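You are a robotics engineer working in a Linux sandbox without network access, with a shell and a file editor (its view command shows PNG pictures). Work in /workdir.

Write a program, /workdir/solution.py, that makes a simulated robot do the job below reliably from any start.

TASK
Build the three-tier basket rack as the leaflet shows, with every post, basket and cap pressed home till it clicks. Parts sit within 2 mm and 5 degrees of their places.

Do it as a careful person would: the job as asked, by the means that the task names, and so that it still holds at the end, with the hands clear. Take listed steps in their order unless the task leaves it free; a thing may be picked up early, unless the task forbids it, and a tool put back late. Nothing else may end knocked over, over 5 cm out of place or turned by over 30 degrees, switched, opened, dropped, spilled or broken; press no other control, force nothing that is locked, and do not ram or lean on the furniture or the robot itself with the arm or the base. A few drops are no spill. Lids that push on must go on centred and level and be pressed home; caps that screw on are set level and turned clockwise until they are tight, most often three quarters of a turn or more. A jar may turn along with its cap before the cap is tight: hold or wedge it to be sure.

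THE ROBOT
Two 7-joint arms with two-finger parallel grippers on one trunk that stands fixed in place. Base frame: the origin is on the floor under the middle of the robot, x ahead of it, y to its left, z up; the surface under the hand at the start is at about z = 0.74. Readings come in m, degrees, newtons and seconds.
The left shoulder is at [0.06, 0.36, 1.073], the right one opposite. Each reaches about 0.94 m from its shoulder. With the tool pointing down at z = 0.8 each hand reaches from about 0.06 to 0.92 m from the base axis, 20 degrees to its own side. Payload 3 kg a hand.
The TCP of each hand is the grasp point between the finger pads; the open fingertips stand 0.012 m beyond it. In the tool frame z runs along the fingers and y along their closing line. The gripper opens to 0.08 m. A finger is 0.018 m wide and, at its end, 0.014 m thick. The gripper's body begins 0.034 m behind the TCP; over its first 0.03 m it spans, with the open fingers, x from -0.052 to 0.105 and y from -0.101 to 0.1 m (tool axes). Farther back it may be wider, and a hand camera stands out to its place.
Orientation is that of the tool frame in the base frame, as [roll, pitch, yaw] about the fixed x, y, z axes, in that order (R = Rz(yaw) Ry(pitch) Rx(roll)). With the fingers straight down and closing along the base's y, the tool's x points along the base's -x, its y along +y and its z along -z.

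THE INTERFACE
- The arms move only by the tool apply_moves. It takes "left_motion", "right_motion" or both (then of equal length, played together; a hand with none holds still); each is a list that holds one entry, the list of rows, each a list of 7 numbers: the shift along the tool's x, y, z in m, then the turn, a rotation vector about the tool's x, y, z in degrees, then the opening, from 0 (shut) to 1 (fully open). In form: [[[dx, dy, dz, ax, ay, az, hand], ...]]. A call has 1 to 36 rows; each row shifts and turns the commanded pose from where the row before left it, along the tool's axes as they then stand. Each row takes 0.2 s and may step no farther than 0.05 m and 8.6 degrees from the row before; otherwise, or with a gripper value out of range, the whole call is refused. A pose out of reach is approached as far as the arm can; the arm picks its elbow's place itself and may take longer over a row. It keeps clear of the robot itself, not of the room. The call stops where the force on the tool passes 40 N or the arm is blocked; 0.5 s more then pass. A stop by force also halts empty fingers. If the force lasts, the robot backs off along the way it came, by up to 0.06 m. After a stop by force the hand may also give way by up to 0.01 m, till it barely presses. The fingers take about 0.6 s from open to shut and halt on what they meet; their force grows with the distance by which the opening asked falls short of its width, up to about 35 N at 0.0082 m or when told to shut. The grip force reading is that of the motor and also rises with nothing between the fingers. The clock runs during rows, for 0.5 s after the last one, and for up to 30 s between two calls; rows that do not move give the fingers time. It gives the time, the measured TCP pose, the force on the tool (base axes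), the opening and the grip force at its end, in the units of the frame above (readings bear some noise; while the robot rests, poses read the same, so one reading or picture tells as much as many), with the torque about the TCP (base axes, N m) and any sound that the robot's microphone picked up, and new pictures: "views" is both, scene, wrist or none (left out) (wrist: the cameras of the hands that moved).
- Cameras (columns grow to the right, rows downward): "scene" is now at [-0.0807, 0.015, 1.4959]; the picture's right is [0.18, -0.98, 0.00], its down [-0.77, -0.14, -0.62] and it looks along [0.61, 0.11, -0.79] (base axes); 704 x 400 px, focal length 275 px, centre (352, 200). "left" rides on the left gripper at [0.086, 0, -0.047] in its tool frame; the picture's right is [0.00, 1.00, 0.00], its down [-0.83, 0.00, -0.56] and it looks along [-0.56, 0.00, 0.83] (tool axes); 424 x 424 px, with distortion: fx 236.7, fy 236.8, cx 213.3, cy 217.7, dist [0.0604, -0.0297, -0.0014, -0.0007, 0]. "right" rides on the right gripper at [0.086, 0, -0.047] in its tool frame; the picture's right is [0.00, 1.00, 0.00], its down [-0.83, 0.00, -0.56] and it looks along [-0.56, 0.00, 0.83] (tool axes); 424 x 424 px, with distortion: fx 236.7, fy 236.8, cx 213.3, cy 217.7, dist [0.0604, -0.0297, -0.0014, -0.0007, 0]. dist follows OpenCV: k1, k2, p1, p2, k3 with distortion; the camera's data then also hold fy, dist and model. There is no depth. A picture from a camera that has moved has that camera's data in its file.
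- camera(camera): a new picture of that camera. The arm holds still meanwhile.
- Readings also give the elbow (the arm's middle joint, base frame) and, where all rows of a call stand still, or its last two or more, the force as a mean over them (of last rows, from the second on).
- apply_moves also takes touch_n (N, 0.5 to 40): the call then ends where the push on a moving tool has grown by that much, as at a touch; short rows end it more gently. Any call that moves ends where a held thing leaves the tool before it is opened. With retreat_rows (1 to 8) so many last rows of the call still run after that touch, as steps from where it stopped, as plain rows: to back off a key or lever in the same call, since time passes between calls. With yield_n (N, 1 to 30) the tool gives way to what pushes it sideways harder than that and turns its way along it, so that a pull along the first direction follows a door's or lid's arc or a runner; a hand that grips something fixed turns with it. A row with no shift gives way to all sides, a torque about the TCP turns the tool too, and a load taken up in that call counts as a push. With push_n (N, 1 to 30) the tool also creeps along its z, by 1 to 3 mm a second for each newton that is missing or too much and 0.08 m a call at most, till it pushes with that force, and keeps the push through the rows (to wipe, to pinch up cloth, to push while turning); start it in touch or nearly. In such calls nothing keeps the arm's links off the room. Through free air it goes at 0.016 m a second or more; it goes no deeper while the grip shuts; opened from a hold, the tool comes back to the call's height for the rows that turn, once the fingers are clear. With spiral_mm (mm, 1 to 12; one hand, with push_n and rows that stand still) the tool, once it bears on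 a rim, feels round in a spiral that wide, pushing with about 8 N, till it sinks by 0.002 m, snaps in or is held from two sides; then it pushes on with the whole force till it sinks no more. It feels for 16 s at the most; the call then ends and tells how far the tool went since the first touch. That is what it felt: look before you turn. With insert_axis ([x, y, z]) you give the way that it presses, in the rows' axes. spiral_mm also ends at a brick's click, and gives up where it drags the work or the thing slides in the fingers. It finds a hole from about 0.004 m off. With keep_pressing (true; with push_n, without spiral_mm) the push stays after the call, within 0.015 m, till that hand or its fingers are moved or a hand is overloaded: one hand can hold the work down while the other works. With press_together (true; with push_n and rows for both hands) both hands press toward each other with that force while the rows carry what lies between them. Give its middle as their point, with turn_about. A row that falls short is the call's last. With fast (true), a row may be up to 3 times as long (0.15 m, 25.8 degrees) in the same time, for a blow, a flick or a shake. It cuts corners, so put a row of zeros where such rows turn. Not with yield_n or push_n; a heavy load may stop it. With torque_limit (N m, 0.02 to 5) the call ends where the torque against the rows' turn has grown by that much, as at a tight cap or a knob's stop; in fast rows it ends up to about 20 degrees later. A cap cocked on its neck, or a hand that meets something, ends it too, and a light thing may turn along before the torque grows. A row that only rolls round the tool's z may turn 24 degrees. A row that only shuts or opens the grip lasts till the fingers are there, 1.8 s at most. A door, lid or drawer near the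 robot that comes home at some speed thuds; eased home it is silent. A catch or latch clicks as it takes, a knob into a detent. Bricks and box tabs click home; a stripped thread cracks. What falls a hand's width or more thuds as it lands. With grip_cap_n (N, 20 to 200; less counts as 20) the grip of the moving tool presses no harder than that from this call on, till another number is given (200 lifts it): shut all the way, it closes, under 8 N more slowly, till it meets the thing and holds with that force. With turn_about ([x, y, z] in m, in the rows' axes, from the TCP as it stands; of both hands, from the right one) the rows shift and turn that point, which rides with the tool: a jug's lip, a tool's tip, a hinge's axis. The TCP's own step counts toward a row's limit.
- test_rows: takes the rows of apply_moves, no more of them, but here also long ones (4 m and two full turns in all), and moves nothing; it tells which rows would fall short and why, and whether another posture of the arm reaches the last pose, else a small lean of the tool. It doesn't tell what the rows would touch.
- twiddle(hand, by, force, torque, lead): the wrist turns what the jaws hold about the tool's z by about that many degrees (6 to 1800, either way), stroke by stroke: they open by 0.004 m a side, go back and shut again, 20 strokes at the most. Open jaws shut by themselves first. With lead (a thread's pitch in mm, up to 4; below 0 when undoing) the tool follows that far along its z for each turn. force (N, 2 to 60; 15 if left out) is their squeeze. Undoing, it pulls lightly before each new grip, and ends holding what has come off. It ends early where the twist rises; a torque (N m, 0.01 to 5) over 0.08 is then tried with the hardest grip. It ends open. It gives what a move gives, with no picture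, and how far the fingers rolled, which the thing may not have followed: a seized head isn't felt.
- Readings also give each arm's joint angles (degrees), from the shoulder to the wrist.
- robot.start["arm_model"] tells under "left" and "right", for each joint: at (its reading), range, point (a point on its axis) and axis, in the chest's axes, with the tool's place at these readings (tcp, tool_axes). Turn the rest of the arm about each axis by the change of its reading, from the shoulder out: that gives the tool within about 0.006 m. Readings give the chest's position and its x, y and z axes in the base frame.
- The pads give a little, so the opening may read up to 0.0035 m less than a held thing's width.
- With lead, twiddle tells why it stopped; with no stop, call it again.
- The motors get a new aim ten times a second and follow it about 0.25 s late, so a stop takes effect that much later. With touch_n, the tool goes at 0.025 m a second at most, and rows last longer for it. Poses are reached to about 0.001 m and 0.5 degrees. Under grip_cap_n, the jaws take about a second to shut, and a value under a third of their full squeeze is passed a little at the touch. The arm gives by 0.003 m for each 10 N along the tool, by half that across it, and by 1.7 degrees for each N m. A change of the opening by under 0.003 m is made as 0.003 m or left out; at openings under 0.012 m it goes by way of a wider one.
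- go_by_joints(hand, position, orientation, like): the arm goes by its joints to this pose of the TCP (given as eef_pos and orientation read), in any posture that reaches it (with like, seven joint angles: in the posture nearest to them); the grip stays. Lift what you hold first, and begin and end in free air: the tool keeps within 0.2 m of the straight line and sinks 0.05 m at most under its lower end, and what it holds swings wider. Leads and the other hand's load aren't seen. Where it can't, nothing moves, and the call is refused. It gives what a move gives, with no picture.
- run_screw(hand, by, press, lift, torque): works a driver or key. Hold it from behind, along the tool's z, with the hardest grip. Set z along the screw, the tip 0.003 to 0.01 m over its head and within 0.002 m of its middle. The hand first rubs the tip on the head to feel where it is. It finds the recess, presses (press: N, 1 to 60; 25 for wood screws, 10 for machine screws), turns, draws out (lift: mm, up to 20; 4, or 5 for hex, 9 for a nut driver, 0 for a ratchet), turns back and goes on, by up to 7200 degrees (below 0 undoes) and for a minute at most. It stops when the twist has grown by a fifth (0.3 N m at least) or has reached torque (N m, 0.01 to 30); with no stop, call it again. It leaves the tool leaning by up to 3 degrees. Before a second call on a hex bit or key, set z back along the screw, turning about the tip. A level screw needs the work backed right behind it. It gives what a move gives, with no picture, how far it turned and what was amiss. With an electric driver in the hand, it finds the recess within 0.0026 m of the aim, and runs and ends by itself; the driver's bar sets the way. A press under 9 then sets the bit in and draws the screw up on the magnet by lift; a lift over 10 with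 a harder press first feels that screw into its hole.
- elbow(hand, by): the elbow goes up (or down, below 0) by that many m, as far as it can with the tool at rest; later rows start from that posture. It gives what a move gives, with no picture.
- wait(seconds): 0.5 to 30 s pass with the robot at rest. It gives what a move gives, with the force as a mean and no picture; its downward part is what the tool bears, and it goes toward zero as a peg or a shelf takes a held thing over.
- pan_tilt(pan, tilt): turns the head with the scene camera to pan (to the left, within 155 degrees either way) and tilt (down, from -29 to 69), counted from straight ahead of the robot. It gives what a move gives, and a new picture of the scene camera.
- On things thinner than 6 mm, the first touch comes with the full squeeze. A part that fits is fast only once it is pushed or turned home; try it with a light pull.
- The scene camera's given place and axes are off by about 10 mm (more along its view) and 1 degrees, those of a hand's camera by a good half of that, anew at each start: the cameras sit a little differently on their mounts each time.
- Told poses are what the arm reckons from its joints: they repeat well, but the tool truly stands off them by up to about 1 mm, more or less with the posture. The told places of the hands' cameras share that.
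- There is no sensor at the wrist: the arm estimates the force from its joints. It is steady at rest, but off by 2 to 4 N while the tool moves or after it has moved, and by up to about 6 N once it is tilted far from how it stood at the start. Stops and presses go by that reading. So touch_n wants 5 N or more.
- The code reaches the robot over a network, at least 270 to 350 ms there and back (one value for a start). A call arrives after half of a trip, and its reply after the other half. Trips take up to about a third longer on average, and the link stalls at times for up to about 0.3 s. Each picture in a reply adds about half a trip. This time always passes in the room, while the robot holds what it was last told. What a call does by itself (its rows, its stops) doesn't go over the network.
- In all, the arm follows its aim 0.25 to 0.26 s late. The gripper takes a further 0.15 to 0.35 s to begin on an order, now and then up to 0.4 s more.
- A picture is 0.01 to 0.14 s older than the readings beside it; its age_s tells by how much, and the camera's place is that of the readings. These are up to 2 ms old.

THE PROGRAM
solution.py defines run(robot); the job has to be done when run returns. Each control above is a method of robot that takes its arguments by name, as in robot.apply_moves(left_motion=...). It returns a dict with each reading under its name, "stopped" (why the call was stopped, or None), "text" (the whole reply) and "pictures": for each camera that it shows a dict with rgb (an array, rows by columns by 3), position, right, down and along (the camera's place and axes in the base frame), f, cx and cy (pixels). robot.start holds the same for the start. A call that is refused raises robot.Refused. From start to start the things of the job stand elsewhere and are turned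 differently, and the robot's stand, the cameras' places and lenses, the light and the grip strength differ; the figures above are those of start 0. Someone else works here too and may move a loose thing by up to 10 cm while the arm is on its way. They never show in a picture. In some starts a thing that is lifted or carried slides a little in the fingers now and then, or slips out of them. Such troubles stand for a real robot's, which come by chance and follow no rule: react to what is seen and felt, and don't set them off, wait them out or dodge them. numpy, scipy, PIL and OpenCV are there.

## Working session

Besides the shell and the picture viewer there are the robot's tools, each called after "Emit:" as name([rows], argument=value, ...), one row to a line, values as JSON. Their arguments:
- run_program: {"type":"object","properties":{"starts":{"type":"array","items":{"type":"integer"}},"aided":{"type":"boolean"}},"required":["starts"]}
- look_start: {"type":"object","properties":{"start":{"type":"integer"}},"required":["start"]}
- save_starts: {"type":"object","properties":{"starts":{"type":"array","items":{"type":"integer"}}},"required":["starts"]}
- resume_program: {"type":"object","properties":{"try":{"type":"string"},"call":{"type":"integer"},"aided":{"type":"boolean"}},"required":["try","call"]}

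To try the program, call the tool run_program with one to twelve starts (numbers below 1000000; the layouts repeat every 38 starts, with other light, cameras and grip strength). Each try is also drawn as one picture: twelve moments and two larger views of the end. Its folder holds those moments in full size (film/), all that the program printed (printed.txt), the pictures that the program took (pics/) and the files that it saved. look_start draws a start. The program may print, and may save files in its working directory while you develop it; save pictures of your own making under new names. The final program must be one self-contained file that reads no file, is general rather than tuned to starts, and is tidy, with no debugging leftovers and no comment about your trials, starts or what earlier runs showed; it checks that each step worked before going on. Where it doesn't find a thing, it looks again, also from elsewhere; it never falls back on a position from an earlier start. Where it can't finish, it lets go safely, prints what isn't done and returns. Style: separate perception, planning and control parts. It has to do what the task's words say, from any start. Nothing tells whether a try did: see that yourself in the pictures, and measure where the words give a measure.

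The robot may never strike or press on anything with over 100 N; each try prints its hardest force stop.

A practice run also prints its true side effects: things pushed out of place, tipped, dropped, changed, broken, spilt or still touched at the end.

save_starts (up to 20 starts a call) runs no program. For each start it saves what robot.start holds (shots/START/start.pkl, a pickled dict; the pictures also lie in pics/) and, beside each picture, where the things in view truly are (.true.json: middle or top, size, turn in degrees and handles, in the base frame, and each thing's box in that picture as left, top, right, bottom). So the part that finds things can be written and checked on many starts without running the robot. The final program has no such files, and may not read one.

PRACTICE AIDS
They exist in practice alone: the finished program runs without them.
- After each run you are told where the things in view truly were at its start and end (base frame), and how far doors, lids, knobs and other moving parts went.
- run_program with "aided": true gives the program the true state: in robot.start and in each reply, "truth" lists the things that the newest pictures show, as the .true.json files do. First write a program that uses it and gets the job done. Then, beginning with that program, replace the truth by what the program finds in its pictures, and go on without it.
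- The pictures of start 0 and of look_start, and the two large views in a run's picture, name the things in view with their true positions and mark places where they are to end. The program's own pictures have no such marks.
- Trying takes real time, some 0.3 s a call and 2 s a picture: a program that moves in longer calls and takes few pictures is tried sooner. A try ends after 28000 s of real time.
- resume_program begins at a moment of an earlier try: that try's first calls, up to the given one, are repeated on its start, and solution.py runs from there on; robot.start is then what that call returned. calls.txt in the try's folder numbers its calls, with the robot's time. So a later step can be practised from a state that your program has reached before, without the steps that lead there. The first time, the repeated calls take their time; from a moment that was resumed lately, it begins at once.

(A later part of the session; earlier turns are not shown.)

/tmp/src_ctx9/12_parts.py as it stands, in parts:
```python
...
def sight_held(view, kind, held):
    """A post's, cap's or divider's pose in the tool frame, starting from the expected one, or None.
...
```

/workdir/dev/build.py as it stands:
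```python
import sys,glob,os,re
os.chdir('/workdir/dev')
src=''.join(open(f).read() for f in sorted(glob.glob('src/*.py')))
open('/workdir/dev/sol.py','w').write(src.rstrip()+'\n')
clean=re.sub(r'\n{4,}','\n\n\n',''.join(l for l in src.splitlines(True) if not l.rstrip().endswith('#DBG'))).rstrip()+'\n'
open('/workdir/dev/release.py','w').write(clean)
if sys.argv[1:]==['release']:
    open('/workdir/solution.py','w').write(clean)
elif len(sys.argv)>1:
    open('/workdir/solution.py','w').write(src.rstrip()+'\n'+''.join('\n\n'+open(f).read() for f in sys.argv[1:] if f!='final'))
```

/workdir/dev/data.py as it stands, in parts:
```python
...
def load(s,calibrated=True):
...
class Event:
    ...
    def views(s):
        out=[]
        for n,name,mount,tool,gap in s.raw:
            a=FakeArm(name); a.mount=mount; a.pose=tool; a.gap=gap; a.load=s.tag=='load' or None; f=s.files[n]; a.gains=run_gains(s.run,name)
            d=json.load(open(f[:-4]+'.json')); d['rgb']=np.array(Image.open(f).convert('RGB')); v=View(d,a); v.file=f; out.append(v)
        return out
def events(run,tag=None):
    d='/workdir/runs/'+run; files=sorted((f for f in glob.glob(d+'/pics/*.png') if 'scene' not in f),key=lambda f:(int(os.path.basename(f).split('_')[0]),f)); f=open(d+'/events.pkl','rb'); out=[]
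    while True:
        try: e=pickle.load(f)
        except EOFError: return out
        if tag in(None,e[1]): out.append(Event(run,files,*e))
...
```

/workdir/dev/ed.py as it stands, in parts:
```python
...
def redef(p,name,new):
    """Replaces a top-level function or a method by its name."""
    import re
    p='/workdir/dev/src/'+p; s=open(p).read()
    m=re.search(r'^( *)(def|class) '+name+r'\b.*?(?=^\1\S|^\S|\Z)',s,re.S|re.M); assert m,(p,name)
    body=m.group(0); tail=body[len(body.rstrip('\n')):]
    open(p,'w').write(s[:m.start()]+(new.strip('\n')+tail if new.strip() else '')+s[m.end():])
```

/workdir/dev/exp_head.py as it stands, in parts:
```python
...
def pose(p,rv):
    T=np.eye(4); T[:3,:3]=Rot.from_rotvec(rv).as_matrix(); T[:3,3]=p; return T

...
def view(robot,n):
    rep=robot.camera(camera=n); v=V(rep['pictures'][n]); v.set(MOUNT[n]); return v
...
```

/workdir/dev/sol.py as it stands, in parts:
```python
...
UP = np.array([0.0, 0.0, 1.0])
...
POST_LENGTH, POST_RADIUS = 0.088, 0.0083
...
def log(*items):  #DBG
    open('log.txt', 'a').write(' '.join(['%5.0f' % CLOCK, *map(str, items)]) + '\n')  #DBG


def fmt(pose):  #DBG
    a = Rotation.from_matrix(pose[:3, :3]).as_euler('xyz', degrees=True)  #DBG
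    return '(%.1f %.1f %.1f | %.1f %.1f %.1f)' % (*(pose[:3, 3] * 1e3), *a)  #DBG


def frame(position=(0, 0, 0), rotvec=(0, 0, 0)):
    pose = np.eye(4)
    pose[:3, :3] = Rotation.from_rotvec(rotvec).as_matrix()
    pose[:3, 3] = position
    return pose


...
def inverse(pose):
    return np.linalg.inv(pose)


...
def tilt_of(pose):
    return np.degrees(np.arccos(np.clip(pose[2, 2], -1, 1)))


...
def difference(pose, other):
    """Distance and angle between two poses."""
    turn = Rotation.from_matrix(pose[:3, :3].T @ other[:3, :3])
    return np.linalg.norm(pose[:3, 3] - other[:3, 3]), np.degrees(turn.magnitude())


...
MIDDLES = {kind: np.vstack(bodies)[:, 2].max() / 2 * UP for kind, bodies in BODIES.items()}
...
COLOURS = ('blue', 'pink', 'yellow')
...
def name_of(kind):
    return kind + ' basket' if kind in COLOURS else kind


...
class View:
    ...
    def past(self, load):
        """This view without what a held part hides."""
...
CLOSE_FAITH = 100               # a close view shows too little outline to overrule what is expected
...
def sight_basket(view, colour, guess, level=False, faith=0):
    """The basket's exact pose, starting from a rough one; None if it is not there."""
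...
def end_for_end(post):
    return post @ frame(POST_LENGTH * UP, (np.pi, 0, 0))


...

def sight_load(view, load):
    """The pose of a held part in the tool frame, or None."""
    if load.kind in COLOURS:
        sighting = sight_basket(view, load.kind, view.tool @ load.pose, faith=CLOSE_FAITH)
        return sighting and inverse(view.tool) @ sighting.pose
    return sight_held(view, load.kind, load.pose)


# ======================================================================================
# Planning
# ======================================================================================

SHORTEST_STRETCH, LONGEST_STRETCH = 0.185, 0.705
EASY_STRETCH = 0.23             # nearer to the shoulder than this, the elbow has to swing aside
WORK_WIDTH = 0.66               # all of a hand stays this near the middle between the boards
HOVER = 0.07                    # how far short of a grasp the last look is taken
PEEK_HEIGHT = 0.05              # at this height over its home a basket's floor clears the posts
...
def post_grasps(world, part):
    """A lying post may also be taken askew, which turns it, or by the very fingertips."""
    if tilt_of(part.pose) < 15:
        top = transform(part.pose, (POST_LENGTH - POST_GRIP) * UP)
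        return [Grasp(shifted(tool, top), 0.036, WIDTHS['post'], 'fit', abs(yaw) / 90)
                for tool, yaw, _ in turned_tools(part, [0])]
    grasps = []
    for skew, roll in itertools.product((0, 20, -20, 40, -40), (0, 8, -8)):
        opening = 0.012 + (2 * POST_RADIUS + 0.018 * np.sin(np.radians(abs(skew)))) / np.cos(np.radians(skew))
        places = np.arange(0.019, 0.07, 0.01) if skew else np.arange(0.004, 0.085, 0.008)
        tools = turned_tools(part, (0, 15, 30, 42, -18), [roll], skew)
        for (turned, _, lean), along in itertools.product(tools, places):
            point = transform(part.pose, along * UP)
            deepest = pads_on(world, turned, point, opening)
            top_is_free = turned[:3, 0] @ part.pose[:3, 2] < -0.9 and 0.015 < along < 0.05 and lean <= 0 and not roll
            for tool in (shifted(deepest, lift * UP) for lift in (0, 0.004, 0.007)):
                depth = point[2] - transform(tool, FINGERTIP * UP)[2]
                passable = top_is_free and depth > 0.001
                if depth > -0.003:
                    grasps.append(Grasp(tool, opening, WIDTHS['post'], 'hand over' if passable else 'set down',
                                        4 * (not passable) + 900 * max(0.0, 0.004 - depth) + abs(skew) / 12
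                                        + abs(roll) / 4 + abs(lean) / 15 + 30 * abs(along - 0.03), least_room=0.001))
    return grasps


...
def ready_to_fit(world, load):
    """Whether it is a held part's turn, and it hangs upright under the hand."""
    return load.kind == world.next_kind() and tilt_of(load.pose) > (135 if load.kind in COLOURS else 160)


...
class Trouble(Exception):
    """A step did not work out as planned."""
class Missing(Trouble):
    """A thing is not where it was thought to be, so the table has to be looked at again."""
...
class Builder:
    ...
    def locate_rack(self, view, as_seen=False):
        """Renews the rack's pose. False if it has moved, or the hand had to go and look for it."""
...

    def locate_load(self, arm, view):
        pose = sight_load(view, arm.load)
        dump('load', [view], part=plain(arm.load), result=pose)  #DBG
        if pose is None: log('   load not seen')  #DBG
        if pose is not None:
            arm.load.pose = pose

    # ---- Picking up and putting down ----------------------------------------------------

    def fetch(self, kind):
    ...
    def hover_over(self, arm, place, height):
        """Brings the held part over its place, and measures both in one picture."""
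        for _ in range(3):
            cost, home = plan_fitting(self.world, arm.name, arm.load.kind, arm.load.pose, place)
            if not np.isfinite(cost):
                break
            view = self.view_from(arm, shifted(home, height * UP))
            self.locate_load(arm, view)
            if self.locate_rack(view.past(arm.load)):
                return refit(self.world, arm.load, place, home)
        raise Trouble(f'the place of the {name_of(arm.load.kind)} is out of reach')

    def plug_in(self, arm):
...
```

View /tmp/m1.png

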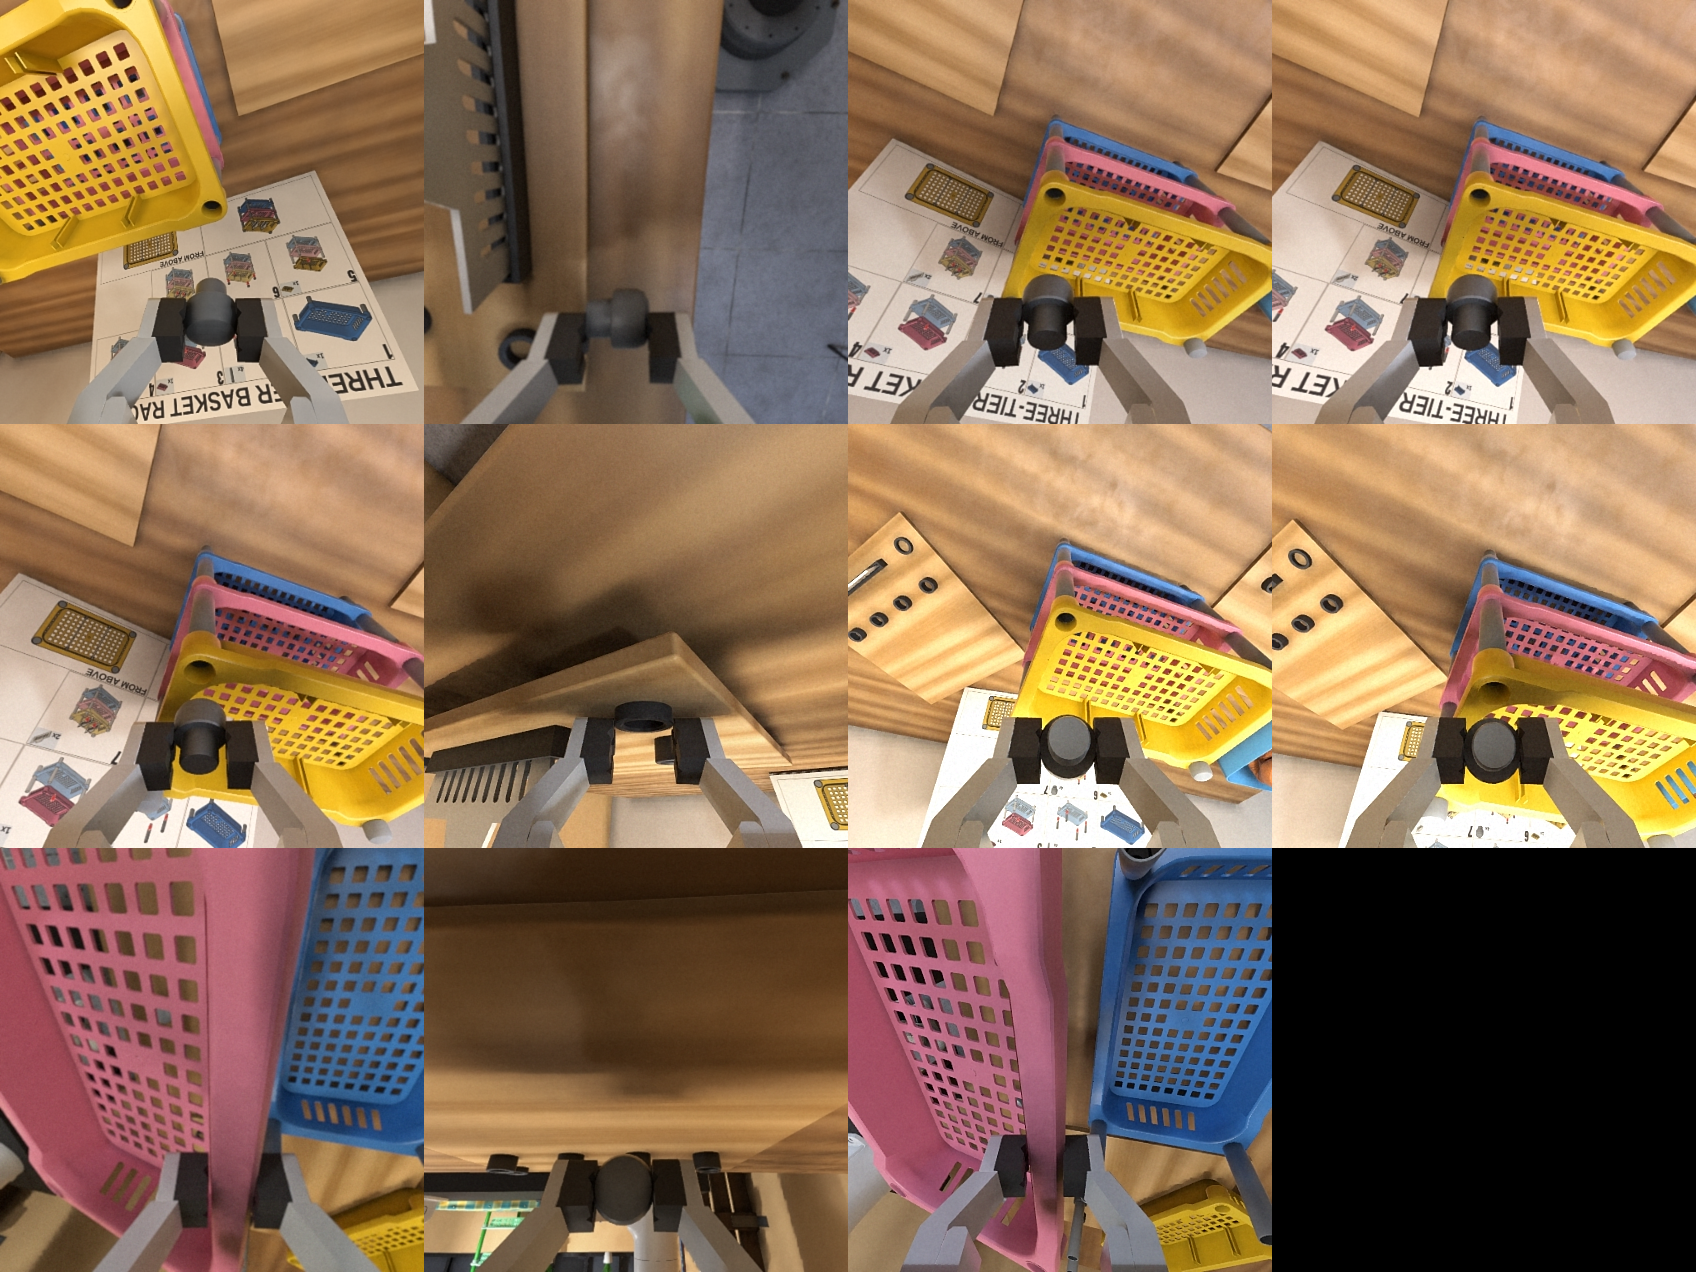

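```bash
cd /workdir/dev; sed -n 1,150p src/30_arm.py; grep -n "def sight_held" -A42 src/12_parts.py | cut -d- -f2-
```

```text
# ======================================================================================
# Control: one arm
# ======================================================================================

class Trouble(Exception):
    """A step did not work out as planned."""


class Missing(Trouble):
    """A thing is not where it was thought to be, so the table has to be looked at again."""


class Arm:
    """Turns target poses into rows, and keeps track of the pose that was last commanded."""

    MAX_ROWS = 36

    def __init__(self, robot, name):
        self.robot, self.name, self.side = robot, name, SIDES[name]
        self.mount = np.zeros(6)                        # how the hand camera sits off its told place
        self.gains = None                               # and its white balance
        self.load = None                                # the held part, posed in the tool frame
        self.held_gap = 0.0
        self.taken_at = None                            # the tool's pose when it picked that part up
        self.clicks = 0
        self.read(robot.start)
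        self.aim = self.pose.copy()
        self.opening = min(self.gap, FULL_GAP)

    def read(self, reply):
        self.pose = frame(reply[self.name + '_eef_pos'])
        angles = reply[self.name + '_orientation']
        self.pose[:3, :3] = Rotation.from_euler('xyz', angles, degrees=True).as_matrix()
        self.gap = reply[self.name + '_finger_gap']
        self.joints, self.elbow = reply[self.name + '_joint angles'], reply[self.name + '_elbow']
        self.stopped = reply['stopped']
        self.clicks += 'snap' in str(reply.get('heard'))
        global CLOCK; CLOCK = reply['clock']  #DBG
        self.force = reply[self.name + '_ft_force']  #DBG
        if reply.get('heard'): log('   heard', reply['heard'])  #DBG
        if self.stopped and 'as much as was asked' not in self.stopped: log('   STOP', self.stopped, fmt(self.pose), self.gap)  #DBG
        extra = [l for l in reply['text'].split('\n') if l and not l.startswith(('clock', 'left', 'right', 'chest', 'head', 'stopped', 'heard', 'truth'))]  #DBG
        if extra and reply['clock'] > 0: log('   TEXT', str(extra)[:300])  #DBG

    def look(self):
        return View(self.robot.camera(camera=self.name)['pictures'][self.name], self)

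    def rows(self, poses):
        moves = [inverse(before) @ after for before, after in zip([self.aim, *poses], poses)]
        return np.array([[*move[:3, 3], *Rotation.from_matrix(move[:3, :3]).as_rotvec(degrees=True),
                          self.opening / FULL_GAP] for move in moves])

    def would_fall_short(self, poses):
        verdict = self.robot.test_rows(**{self.name + '_motion': [self.rows(poses).tolist()]})
        if 'would fall short' in verdict['text']: log('   SHORT', verdict['text'][:200], fmt(poses[0]))  #DBG
        return 'would fall short' in verdict['text']

    def send(self, poses, **options):
        """Plays one row for each pose. False if the robot stopped it."""
        for part in np.array_split(self.rows(poses), -(-len(poses) // self.MAX_ROWS)):
            self.read(self.robot.apply_moves(**{self.name + '_motion': [part.tolist()]}, **options))
            if self.stopped:
                break
        self.aim = (self.pose if self.stopped else poses[-1]).copy()
        if self.load and self.gap < self.held_gap - min(0.008, 0.6 * self.held_gap):
            kind, self.load = self.load.kind, None
            raise Missing(f'the {name_of(kind)} slipped out of the fingers')
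        return not self.stopped

    def move(self, *goals, step=0.042, pivot=(0, 0, 0)):
        """Goes through the goals in free air; a long way is gone in stages, with an eye on the elbow."""
        poses = [pose for start, goal in zip([self.aim, *goals], goals)
                 for pose in tool_path(self.name, start, goal, step, pivot=pivot)]
        far = len(poses) > 8 or difference(self.aim, poses[-1])[0] > 0.075
        while poses:
            stages = -(-len(poses) // (3 if self.awkward() else 11)) if far else 1
            count = -(-len(poses) // stages)
            count = 1 if far and self.would_fall_short(poses[:count]) else count
            stage, poses = poses[:count], poses[count:]
            arrived = self.send(stage + stage[-1:])
            if far:
                self.raise_elbow()
            if not arrived:
                raise Missing(f'the {self.name} arm met something on its way')
            distance, angle = difference(self.aim, self.pose)
            if distance > 0.002 or angle > 1: log('   off', len(poses), round(distance * 1e3, 1), round(angle, 1), fmt(self.aim), self.joints)  #DBG
            if distance > 0.001 or angle > 0.6:
                self.aim = self.pose.copy()
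                poses = poses and tool_path(self.name, self.aim, poses[0], step, pivot=pivot) + poses[1:]
            if distance > (0.025 if poses else 0.008) or angle > (12 if poses else 4):
                raise Trouble(f'the {self.name} arm fell short of its goal')

    def twist(self):
        """How far the upper arm is turned about itself."""
        return abs(self.joints[2])

    def awkward(self):
        """Whether the arm is in a posture from which the elbow may swing out fast."""
        return self.twist() > 45 or elbow_swing(self.name, self.pose, self.elbow) > 0.055

    def raise_elbow(self):
        """Brings back an elbow that has swung aside, where it could meet the wall."""
        for _ in range(3):
            swing = elbow_swing(self.name, self.pose, self.elbow)
            if -0.12 < swing < 0.05 or stretch(self.name, self.pose) < 0.26:
                return
            self.read(self.robot.elbow(hand=self.name, by=0.2))
            log('   elbow', self.name, round(swing, 2), '->', round(elbow_swing(self.name, self.pose, self.elbow), 2), np.round(self.joints[:3]))  #DBG
            if abs(elbow_swing(self.name, self.pose, self.elbow) - swing) < 0.01:
                return

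    def untwist(self):
        """Takes up the easy posture again if the upper arm has turned over."""
        if self.twist() > 70:
            log('   untwist', self.name, self.joints)  #DBG
            angles = Rotation.from_matrix(self.aim[:3, :3]).as_euler('xyz', degrees=True)
            with contextlib.suppress(self.robot.Refused):
                self.read(self.robot.go_by_joints(hand=self.name, position=self.aim[:3, 3].tolist(),
                                                  orientation=angles.tolist(), like=easy_joints(self.name, self.aim)))
            self.aim = self.pose.copy()

    def approach(self, goal, pivot=(0, 0, 0)):
        """Comes down onto the goal, making up on the way for what the arm trails its aim by."""
        self.move(shifted(goal, 0.008 * UP), step=0.02, pivot=pivot)
        self.aim = self.pose.copy()
        self.move(goal, step=0.004, pivot=pivot)

    def feel(self, goal, force, step=0.0015):
        """Goes straight to the goal until the push has grown by the force. True at such a touch."""
        start = self.aim
        if self.send(tool_path(self.name, start, goal, step), touch_n=force):
            return False
        way = unit(goal[:3, 3] - start[:3, 3])
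        self.aim = shifted(start, way * (way @ (self.pose[:3, 3] - start[:3, 3])))
        return True

    def push_down(self, depth, force, step=0.0015):
        return self.feel(shifted(self.aim, -depth * UP), force, step)

    def press_till_click(self, depth, forces):
        """Pushes down with one force after the other. True once a click was heard."""
        clicks = self.clicks
        for force in forces:
            if self.clicks == clicks:
                self.push_down(depth, force, step=0.002)
                log('   press', force, fmt(self.pose), self.gap)  #DBG
        return self.clicks > clicks

    def wipe(self, shift, force):
        """Moves along what the fingers touch, pressing on it with the force."""
274:def sight_held(view, kind, held):
    """A post's, cap's or divider's pose in the tool frame, starting from the expected one, or None.

    One picture hardly shows how deep the part hangs, so that is kept unless it has clearly slid.
    """
    hinge = view.tool @ frame((0, 0, 0.003))
    if kind == 'divider':
        doubts = np.array([0.0001, 0.0012, 0.0001, 0.5, 0.05, 0.4])
        searches = [move_grid(y=(0.003, 0.0004), roll=(1.5, 0.3)), move_grid(y=(0.001, 0.00025), yaw=(1.5, 0.3))]
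    else:
        slide = cap_slide(view, held, hinge) if kind == 'cap' else post_slide(view, held) * (held[2, 2] < -0.9)
        log('   slide', round(slide * 1e3, 1))  #DBG
        held = shifted(held, slide * UP) if slide > 0.0027 else held
        doubts = np.array([0.001, 0.0012, 0.0001, 0.5, 0.8, 0.01])
        across = move_grid(y=(0.0048, 0.0004), roll=(1.5, 0.3))
        searches = [across, move_grid(x=(0.005, 0.0005), pitch=(10, 0.5)), across]
    expected = pose = view.tool @ held
    for moves in searches:
        pose = best_move(view, kind, pose, hinge, moves, doubts)
    prior = pose if difference(expected, pose)[0] > 0.004 else expected
    pose, share = fit_outline([view], kind, prior, doubts, pose, hinge, reaches=(2, 2, 1.5), sign=end_of_smooth)
    log('   held', round(share, 2), fmt(held), '->', fmt(inverse(view.tool) @ pose))  #DBG
    return inverse(view.tool) @ pose if share > 0.4 else None
```

```bash
cd /workdir/dev; sed -n 225,273p src/12_parts.py; grep -n "def centred" -A8 src/*.py | cut -d- -f3-; cat > /tmp/a.py <<'EOF'
from data import *
import glob, sol
shares=[]
def lg(*a):
    if a[0].strip()=='held': shares.append(a[1])
sol.log=lg
def flipped(p): return p@frame(MIDDLES['cap'],(np.pi,0,0))@frame(-MIDDLES['cap'])
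rows=[]
for d in sorted(glob.glob('/workdir/runs/04[1456]_*')):
    run=d.split('/')[-1]
    try: ev=events(run,'load')
    except Exception as x: continue
    for e in ev:
        if e.part.kind=='cap' and e.part.pose[2,2]<-.95:
            v=e.views[0]; shares.clear()
            a=sight_held(v,'cap',e.part.pose); b=sight_held(v,'cap',flipped(e.part.pose))
            rows.append((shares[0],shares[1],run,round(e.clock)))
rows=np.array(rows,object); A=rows[:,0].astype(float); B=rows[:,1].astype(float)
print(len(rows), np.percentile(A,[1,5,25,50]), np.percentile(B,[50,75,95,99]))
for r in rows[(A<.55)|(B>A-.15)]: print(r)
EOF
./py -W ignore /tmp/a.py
```

```text
def move_grid(**reaches):
    """All moves (three shifts, three turns in degrees) within (reach, step) on the named axes."""
    ranges = [reaches.get(axis, (0, 1)) for axis in ('x', 'y', 'z', 'roll', 'pitch', 'yaw')]
    return np.array(list(itertools.product(*(np.arange(-reach, reach + step / 2, step) for reach, step in ranges))))


def best_move(view, kind, pose, hinge, moves, doubts):
    """Of small moves in the frame `hinge`, the pose with the clearest outline."""
    anchors, normals = outline(view, kind, pose)
    if len(anchors) < 10:
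        return pose
    turns = Rotation.from_rotvec(moves[:, 3:], degrees=True).as_matrix()
    points = transform(inverse(hinge) @ pose, anchors) @ turns.transpose(0, 2, 1) + moves[:, None, :3]
    pixels = view.project(transform(hinge, points))
    telling = (pixels * normals).sum(2).std(0) + 1e-6
    clearness = end_of_smooth(view, pixels, normals) @ telling / telling.sum()
    best = moves[np.argmax(clearness - 0.015 * np.log1p(((moves / doubts) ** 2).sum(1)))]
    return hinge @ frame(best[:3], np.radians(best[3:])) @ inverse(hinge) @ pose


def follow_divider(view, pose):
    """The pose of a divider that is seen edge on, after a small shift across it, or None."""
    doubts = np.array([0.0001, 0.001, 0.0001, 0.3, 0.05, 1])
    start = best_move(view, 'divider', pose, pose @ frame(MIDDLES['divider']),
                      move_grid(y=(0.006, 0.0005), yaw=(3, 0.5)), doubts)
    pose, share = fit_outline([view], 'divider', start, doubts, lowest=0.018, reaches=(2, 2), sign=end_of_smooth)
    log('   follow', round(share, 2), fmt(pose))  #DBG
    return pose if share > 0.5 else None


def post_slide(view, held):
    """How far a post that hangs in the fingers has slid down, by the dark bore in its top."""
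    shifts = move_grid(y=(0.004, 0.0005), z=(0.013, 0.0005))[:, :3] + 0.007 * UP
    bore = transform(held, rings([(0.0072, POST_LENGTH + 0.0007)], 32))
    pixels = view.project(transform(view.tool, bore + shifts[:, None]))
    outward = unit(pixels - pixels.mean(1, keepdims=True))
    light = np.log(view.light + 10)
    edge = sample_pixels(light, pixels + 1.2 * outward) - sample_pixels(light, pixels - 2 * outward)
    scores = np.clip(edge, -0.3, 0.3).mean(1)
    return shifts[scores.argmax(), 2] if scores.max() > 0.17 else 0.0


def cap_slide(view, held, hinge):
    """How far a cap has slid toward the fingertips, by its outline."""
    moves = move_grid(x=(0.003, 0.001), y=(0.004, 0.0005), z=(0.006, 0.001)) + [0, 0, 0.004, 0, 0, 0]
    pose = best_move(view, 'cap', view.tool @ held, hinge, moves, np.array([0.0005, 0.002, 0.002, 1, 1, 1]))
    return (inverse(view.tool) @ pose - held)[2, 3]


src/12_parts.py:151:def centred(kind, middle, axis):
    return axis_frame(middle, axis) @ frame(-MIDDLES[kind])


def end_for_end(post):
    return post @ frame(POST_LENGTH * UP, (np.pi, 0, 0))


def fit_cap(views, spot, surfaces_at):
272 [0.3771 0.5455 0.92   0.98  ] [0.43   0.49   0.59   0.9787]
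[0.37 0.48 '041_start201' 752]
[0.53 0.35 '041_start221' 837]
[0.31 1.0 '044_start230' 1241]
[0.55 0.97 '044_start230' 1277]
[0.54 1.0 '044_start230' 1313]
[0.4 1.0 '044_start230' 1348]
[0.38 0.94 '044_start230' 1381]
[0.61 0.48 '045_start245' 1429]
[0.3 0.41 '045_start245' 1445]
[0.41 0.48 '045_start245' 1476]
[0.38 0.33 '045_start245' 1490]
[0.48 0.53 '045_start245' 1524]
[0.41 0.91 '045_start245' 1544]
[0.54 0.7 '045_start245' 1559]
[0.43 0.74 '045_start245' 1595]
[0.43 0.72 '045_start245' 1629]
[0.59 0.59 '046_start287' 1037]
```

```bash
cd /workdir/dev; grep -n "end_for_end\|sight_held" src/*.py | cut -c1-150; ./pe <<'EOF'
sub('12_parts.py','''def sight_held(view, kind, held):
    """A post's, cap's or divider's pose in the tool frame, starting from the expected one, or None.
''','''def fit_held(view, kind, held):
    """A post's, cap's or divider's pose in the tool frame near the expected one, and how much of its outline is seen.
''',1)
sub('12_parts.py',"""    return inverse(view.tool) @ pose if share > 0.4 else None
""","""    return inverse(view.tool) @ pose, share
""",1)
sub('12_parts.py',"""def end_for_end(post):
    return post @ frame(POST_LENGTH * UP, (np.pi, 0, 0))
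""","""def end_for_end(kind, pose):
    return pose @ frame(2 * MIDDLES[kind], (np.pi, 0, 0))
""",1)
redef('13_survey.py','sight_load','''def sight_load(view, load):
    """The pose of a held part in the tool frame, or None. A basket may have sagged, and a cap be the other way up."""
    if load.kind in COLOURS:
        for sag, swing in itertools.product((0, 12, 24, -10), (0, 15, -15)):
            guess = view.tool @ frame(rotvec=np.radians([sag * np.sign(load.pose[1, 3]), swing, 0])) @ load.pose
            sighting = sight_basket(view, load.kind, guess, faith=CLOSE_FAITH)
            if sighting:
                return inverse(view.tool) @ sighting.pose
        return None
    pose, share = fit_held(view, load.kind, load.pose)
    if load.kind == 'cap' and share < 0.6:
        other_pose, other_share = fit_held(view, 'cap', end_for_end('cap', load.pose))
        if other_share > max(0.68, share + 0.15):
            return other_pose
    return pose if share > 0.4 else None
''')
sub('22_plans.py',"""    grasps = []
    for wall, yaw, along in itertools.product((1, -1), (0, 180), (0, 0.012, -0.012, 0.022, -0.022)):
""","""    grasps = []
    farthest = 0.017 if part.kind == 'yellow' else 0.022            # short of the ribs for the dividers
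    for wall, yaw, along in itertools.product((1, -1), (0, 180), farthest * np.array([0, 0.55, -0.55, 1, -1])):
""",1)
sub('40_job.py','''    def locate_load(self, arm, view):
''','''    def locate_load(self, arm, view):
        """Renews the held part's pose in the hand. False if the picture does not show it."""
''',1)
sub('40_job.py',"""            arm.load.pose = pose

""","""            arm.load.pose = pose
        return pose is not None

""",1)
sub('40_job.py',"""            self.locate_load(arm, view)
            log('   held', fmt(arm.load.pose))  #DBG
""","""            if not self.locate_load(arm, view):
                raise Missing(f'the {name_of(arm.load.kind)} does not hang in the fingers as it was taken')
            log('   held', fmt(arm.load.pose))  #DBG
""",1)
sub('40_job.py',"""            self.locate_load(arm, view)
            if self.locate_rack(view.past(arm.load)):
""","""            self.locate_load(arm, view)
            if not ready_to_fit(self.world, arm.load):
                raise Trouble(f'the {name_of(arm.load.kind)} does not hang upright in the fingers')
            if self.locate_rack(view.past(arm.load)):
""",1)
EOF
grep -n "end_for_end\|sight_held" src/*.py *.py | grep -v "^sol.py\|^release" | cut -c1-170; grep -n "POST_PROFILE\|POST_LENGTH =" src/00_head.py
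```

```text
src/12_parts.py:155:def end_for_end(post):
src/12_parts.py:203:        starts += [end_for_end(pose) for pose in starts if tilt_of(pose) > 45]
src/12_parts.py:274:def sight_held(view, kind, held):
src/13_survey.py:287:    return sight_held(view, load.kind, load.pose)
src/12_parts.py:155:def end_for_end(kind, pose):
src/12_parts.py:203:        starts += [end_for_end(pose) for pose in starts if tilt_of(pose) > 45]
src/13_survey.py:293:        other_pose, other_share = fit_held(view, 'cap', end_for_end('cap', load.pose))
48:POST_PROFILE = np.array([(0.007, 0.001), (0.007, 0.012), (0.0083, 0.012), (0.0083, 0.088)])
```

```bash
cd /workdir/dev; grep -n "POST_LENGTH" src/00_head.py; sed -n 178,224p src/12_parts.py
```

```text
51:POST_LENGTH, POST_RADIUS = 0.088, 0.0083


def fallen_poses(kind, spot):
    """The ways in which a dropped post or divider can come to rest with its middle over a spot."""
    if kind == 'post':
        tilts, turns, half_thickness = (90, 78, 102, 65, 115), range(0, 180, 6), POST_RADIUS
    else:
        tilts, turns, half_thickness = (90, 60, 30, 6), range(0, 360, 6), 0.001
    lying = [level_frame(spot + half_thickness * UP, turn) @ frame(rotvec=(np.radians(tilt), 0, 0))
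             for tilt in tilts for turn in turns]
    return [shifted(pose @ frame(-MIDDLES[kind]), abs(pose[2, 2]) * MIDDLES[kind]) for pose in lying] + \
        [frame(spot)] * (kind == 'post')


def fit_fallen(views, kind, spot, surfaces):
    """The best fit of a dropped post or divider that covers the spot: (quality, pose)."""
    choices = []
    extent = POINTS[kind] if kind == 'post' else block((-0.058, -0.012, 0), (0.058, 0.012, DIVIDER_HEIGHT), 0.006)
    for surface in surfaces:
        for pose in fallen_poses(kind, np.r_[spot[:2], surface]):
            shifts = 0.006 * np.unique(np.round((spot - transform(pose, extent)) * [1, 1, 0] / 0.006), axis=0)
            scores = contrast(views, kind, pose, shifts, depths=(6,))
            choices.append((scores.max(), shifted(pose, shifts[scores.argmax()])))
    starts = [pose for _, pose in sorted(choices, key=lambda choice: -choice[0])[:4]]
    if kind == 'post':
        starts += [end_for_end(pose) for pose in starts if tilt_of(pose) > 45]
    doubts = (0.004, 0.004, 0.004, 5, 5, 0.01 if kind == 'post' else 5)
    fits = [fit_outline(views, kind, pose, doubts, reaches=(8, 5, 3, 2, 2)) for pose in starts]
    fits = [(share + contrast(views, kind, pose)[0], pose) for pose, share in fits]
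    log('   fallen fits', kind, [(round(float(q), 2), round(tilt_of(p)), round(np.degrees(np.arctan2(p[1, 2], p[0, 2])))) for q, p in fits])  #DBG
    quality, pose = max(fits, key=first)
    standing = tilt_of(pose) < 10
    return quality, at_height(pose, min(surfaces, key=lambda z: abs(z - pose[2, 3]))) if standing else pose


def follow(view, kind, pose):
    """The pose of a resting part after a small shift, or None if it is no longer there."""
    doubts, fits = (0.001, 0.001, 0.0004, 1, 1, 0.01), []
    for shape, enough in [(kind, 0.4)] + [('cap top', 0.7)] * bool(kind == 'cap' and tilt_of(pose) < 15):
        start = best_shift([view], shape, pose, 0.006, 0.001)[1]
        fits.append((enough, *fit_outline([view], shape, start, doubts, reaches=(3, 2))))
    fits.append((0.55, *fit_outline([view], kind, pose, doubts, reaches=(5, 3, 2), sign=end_of_smooth)))
    log('   follow', [(round(share, 2), (found[:3, 3] - pose[:3, 3]).round(4)) for _, found, share in fits])  #DBG
    surplus, found = max(((share - enough, found) for enough, found, share in fits), key=first)
    return found if surplus > 0 else None
```

```bash
cd /workdir/dev; ./pe <<'EOF'
sub('12_parts.py',"[end_for_end(pose) for pose","[end_for_end('post', pose) for pose",1)
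EOF
cat > /tmp/a.py <<'EOF'
from data import *
import glob, sol
sol.log=lambda *a:None
for d in sorted(glob.glob('/workdir/runs/04[1456]_*')):
    run=d.split('/')[-1]
    try: ev=events(run,'load')
    except Exception as x: continue
    for e in ev:
        if e.part.kind in ('cap',*COLOURS):
            t=time.time(); r=sight_load(e.views[0],e.part)
            if (r is None)!=(e.result is None) or r is not None and difference(r,e.result)[1]>3:
                print(run,round(e.clock),e.part.kind,fmt(e.part.pose),'->',r is not None and fmt(r),'was',e.result is not None and fmt(e.result),round(time.time()-t,1))
EOF
./py -W ignore /tmp/a.py; python3 lint.py; cut -c1-110 /tmp/dry.out | tail -26
```

```text
041_start196 724 cap (14.3 0.0 0.2 | 0.0 -66.4 0.0) -> (-10.3 0.9 9.8 | 180.0 -66.1 0.0) was (10.9 1.9 -1.0 | 1.9 -61.4 -1.7) 0.1
044_start230 1241 cap (-0.4 0.0 23.5 | 180.0 -0.0 180.0) -> (-2.6 -0.1 -0.5 | 0.0 0.3 -180.0) was False 0.1
044_start230 1277 cap (-0.4 0.0 22.3 | 180.0 -0.0 180.0) -> (-1.1 -0.2 -1.7 | -0.0 0.1 180.0) was (-1.7 0.0 22.3 | -180.0 0.1 -180.0) 0.1
044_start230 1313 cap (-1.7 0.0 21.4 | -180.0 0.1 -180.0) -> (0.4 0.0 -2.5 | -0.0 -0.1 -180.0) was (-0.6 0.7 21.4 | -179.9 -0.1 180.0) 0.1
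044_start230 1348 cap (-0.6 0.7 23.2 | -179.9 -0.1 180.0) -> (-2.2 0.0 -0.8 | 0.1 0.2 180.0) was False 0.1
044_start230 1381 cap (-0.6 0.7 23.4 | -179.9 -0.1 180.0) -> (-2.4 -0.1 -0.6 | -0.0 -0.0 -180.0) was False 0.1
045_start245 1544 cap (-7.9 -0.0 20.8 | 180.0 5.6 180.0) -> (-4.5 0.8 -3.0 | 0.1 5.3 -180.0) was (-7.1 -1.5 20.9 | 179.9 5.4 180.0) 0.1
045_start245 1559 cap (-7.1 -1.5 19.0 | 179.9 5.4 180.0) -> (-2.2 0.2 -4.8 | 0.0 5.0 -180.0) was (-4.3 -0.6 19.1 | 180.0 4.9 180.0) 0.1
045_start245 1595 cap (-4.3 -0.6 18.9 | 180.0 4.9 180.0) -> (-2.0 0.4 -5.0 | 0.1 4.8 -180.0) was (-4.2 -1.1 18.9 | 179.9 4.8 180.0) 0.1
045_start245 1629 cap (-4.2 -1.1 17.9 | 179.9 4.8 180.0) -> (-0.2 0.7 -5.9 | 0.0 4.7 -180.0) was (-2.5 -0.9 18.0 | 179.9 4.6 180.0) 0.1
045_start250 827 pink (9.9 -59.7 43.8 | -167.8 0.8 179.8) -> (10.7 -44.2 62.8 | -153.9 -0.1 179.9) was False 0.3
046_start287 384 pink (-0.4 -61.1 43.6 | 167.9 -0.1 -0.2) -> (0.4 -47.3 65.1 | 156.1 -0.0 0.1) was False 0.3
unused []
unused local basket_grasps {'world'}
2994 lines; 0 over 120; max 120
12 left 0 sim 563 aside 0 ho 0 raised 0 rim 1 room 0.003 right t=404 cap []
13 left 0 sim 622 aside 1 ho 2 raised 0 rim 0 room 0.006 left t=154 pink | reach -0.055 right t=449 cap []
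14 left 0 sim 559 aside 0 ho 0 raised 0 rim 2 room 0.002 left t=422 cap | reach 0.004 right t=307 yellow []
15 left 0 sim 581 aside 1 ho 0 raised 0 rim 0 reach 0.000 right t=330 yellow []
16 left 0 sim 589 aside 2 ho 0 raised 0 rim 0 room 0.004 left t=434 cap []
17 left 0 sim 567 aside 0 ho 0 raised 0 rim 2 room 0.003 left t=431 cap | reach 0.002 right t=307 yellow []
18 left 0 sim 555 aside 0 ho 0 raised 0 rim 2  []
19 left 0 sim 643 aside 2 ho 2 raised 0 rim 0 room 0.003 left t=12 blue | reach -0.046 right t=475 cap []
20 left 0 sim 621 aside 2 ho 0 raised 0 rim 0  []
21 left 0 sim 562 aside 0 ho 0 raised 0 rim 0 reach 0.004 left t=146 pink []
22 left 0 sim 558 aside 0 ho 0 raised 0 rim 0 reach 0.005 right t=303 yellow []
23 left 0 sim 614 aside 2 ho 0 raised 2 rim 0 room 0.003 left t=206 pink | reach -0.004 right t=357 yellow []
24 left 0 sim 554 aside 0 ho 0 raised 0 rim 0 reach -0.005 left t=164 pink []
25 left 0 sim 677 aside 2 ho 4 raised 0 rim 0 reach -0.053 right t=411 cap []
26 left 0 sim 583 aside 1 ho 0 raised 0 rim 0  []
27 left 0 sim 594 aside 1 ho 0 raised 0 rim 0 reach -0.005 left t=197 pink []
28 left 0 sim 536 aside 0 ho 0 raised 0 rim 0 room 0.003 left t=405 cap []
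29 left 0 sim 583 aside 1 ho 0 raised 0 rim 1 room 0.002 left t=439 cap []
30 left 0 sim 592 aside 1 ho 0 raised 0 rim 0 reach 0.006 right t=321 yellow []
31 left 0 sim 624 aside 2 ho 2 raised 0 rim 1 reach -0.045 right t=453 cap []
32 left 0 sim 587 aside 1 ho 0 raised 0 rim 0 room 0.005 left t=168 pink | reach -0.002 right t=328 yellow []
33 left 0 sim 565 aside 0 ho 0 raised 0 rim 1 room 0.005 right t=15 blue | reach -0.008 left t=176 pink []
34 left 0 sim 684 aside 3 ho 2 raised 0 rim 1 reach -0.053 right t=29 blue []
35 left 0 sim 554 aside 0 ho 0 raised 0 rim 0  []
36 left 0 sim 563 aside 0 ho 0 raised 0 rim 0  []
37 left 0 sim 680 aside 3 ho 2 raised 0 rim 0 room 0.003 left t=11 blue | reach -0.044 left t=492 cap []
```

```bash
cd /workdir/dev; grep -v "elbow\|follow" /workdir/runs/041_start196/log.txt | awk '$1>700 && $1<775' | cut -c1-150; cat inject.py | head -50
```

```text
  701 pick cap (433.0 222.3 760.6 | -174.7 -46.3 180.0)
  701    grasp left set down 16.36 [-173.   20.   -0.] 0.097
  716    locate cap (433.0 222.3 760.6 | -174.7 -46.3 180.0) -> (433.1 221.7 760.4 | -174.9 -46.0 -180.0)
  722    grip cap 0.0203 [0.4, -0.2, 0.8]
  724    slide -0.0
  724    held 0.55 (14.3 0.0 0.2 | 0.0 -66.4 0.0) -> (10.9 1.9 -1.0 | 1.9 -61.4 -1.7)
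  724 put aside left (629.9 327.4 772.7 | -179.4 12.4 -89.2) [90. 49.  0.]
  743    down at (0.1 0.0 0.0 | -0.1 0.2 -0.0)
  762    cap fits [(1.49, 1, 0.7488), (0.63, 0, 0.7487), (1.58, 0, 0.7484), (1.82, 180, 0.7731), (1.25, 134, 0.7688), (1.2, 71, 0.7571), (1.19, 72, 0.
  762    spot [0.63  0.33  0.749] ('cap', '(631.5 332.0 773.1 | -180.0 -0.3 -0.0)')
  762 pick cap (631.5 332.0 773.1 | -180.0 -0.3 -0.0)
  762    grasp left hand over 10.0 [0. 0. 0.] 0.213
  765    locate cap (631.5 332.0 773.1 | -180.0 -0.3 -0.0) -> (631.3 331.9 773.0 | -179.8 -0.5 -0.0)
  771    grip cap 0.0133 [1.4, -1.2, -1.8]
  773 hand over
HAZARD, DROP_MOST, STOP_AT = {'cap': .02, 'divider': .06}, {'cap': 2, 'divider': 1}, None
class Dropper:
    """Practice only: lets a carried part go at a random row of a free move."""
    def __init__(s, robot): s.robot = robot; s.arm = None; s.n = collections.Counter(); s.rng = np.random.default_rng(int(robot.start['pictures']['left']['rgb'].sum()) % 100000)
    def __getattr__(s, k): return getattr(s.robot, k)
    def apply_moves(s, **k):
        key = next(x for x in k if x.endswith('_motion')); rows = k[key][0]; load = s.arm and s.arm.load
        if not load or s.n[load.kind] >= DROP_MOST.get(load.kind, 0): return s.robot.apply_moves(**k)
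        hits = [i for i, r in enumerate(rows) if np.linalg.norm(r[:3]) + np.linalg.norm(r[3:6]) / 200 > .015 and s.rng.random() < HAZARD[load.kind]]
        if not hits: return s.robot.apply_moves(**k)
        at = max(0, hits[0] - 2); rows = rows[:at + 4]; s.n[load.kind] += 1
        for r in rows[at:]: r[6] = s.arm.held_gap / .08 + (.2 if load.kind in COLOURS else .1)
        s.robot.apply_moves(**{key: [rows]}); s.robot.apply_moves(**{key: [[[0] * 6 + rows[-1][6:]] * 4]}); r = s.robot.apply_moves(**{key: [[[0] * 7] * 3]})
        log('INJECT', load.kind, np.round(r[key[:-7] + '_eef_pos'], 3)); r['stopped'] = 'injected drop'; return r
_move, _run, _step = Arm.move, run, Builder.next_step
def move(self, *a, **k):
    self.robot.arm = self
    try: _move(self, *a, **k)
    finally: self.robot.arm = None
def step(self):
    if STOP_AT and self.world.next_kind() == STOP_AT: raise self.arms['left'].robot.Refused('stop')
    _step(self)
Arm.move, Builder.next_step = move, step
def run(robot): _run(Dropper(robot))
```

```bash
cd /workdir/dev; ./pe <<'EOF'
sub('13_survey.py',"    if load.kind == 'cap' and share < 0.6:","    if load.kind == 'cap' and tilt_of(load.pose) > 160 and share < 0.6:",1)
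EOF
sed -i "1s/.*/HAZARD, DROP_MOST, STOP_AT = {'cap': .02, 'divider': .05, 'post': .004}, {'cap': 2, 'divider': 1, 'post': 1}, None/" inject.py
python3 build.py /workdir/dev/inject.py; python3 lint.py
```

```text
unused []
unused local basket_grasps {'world'}
2994 lines; 0 over 120; max 120
```

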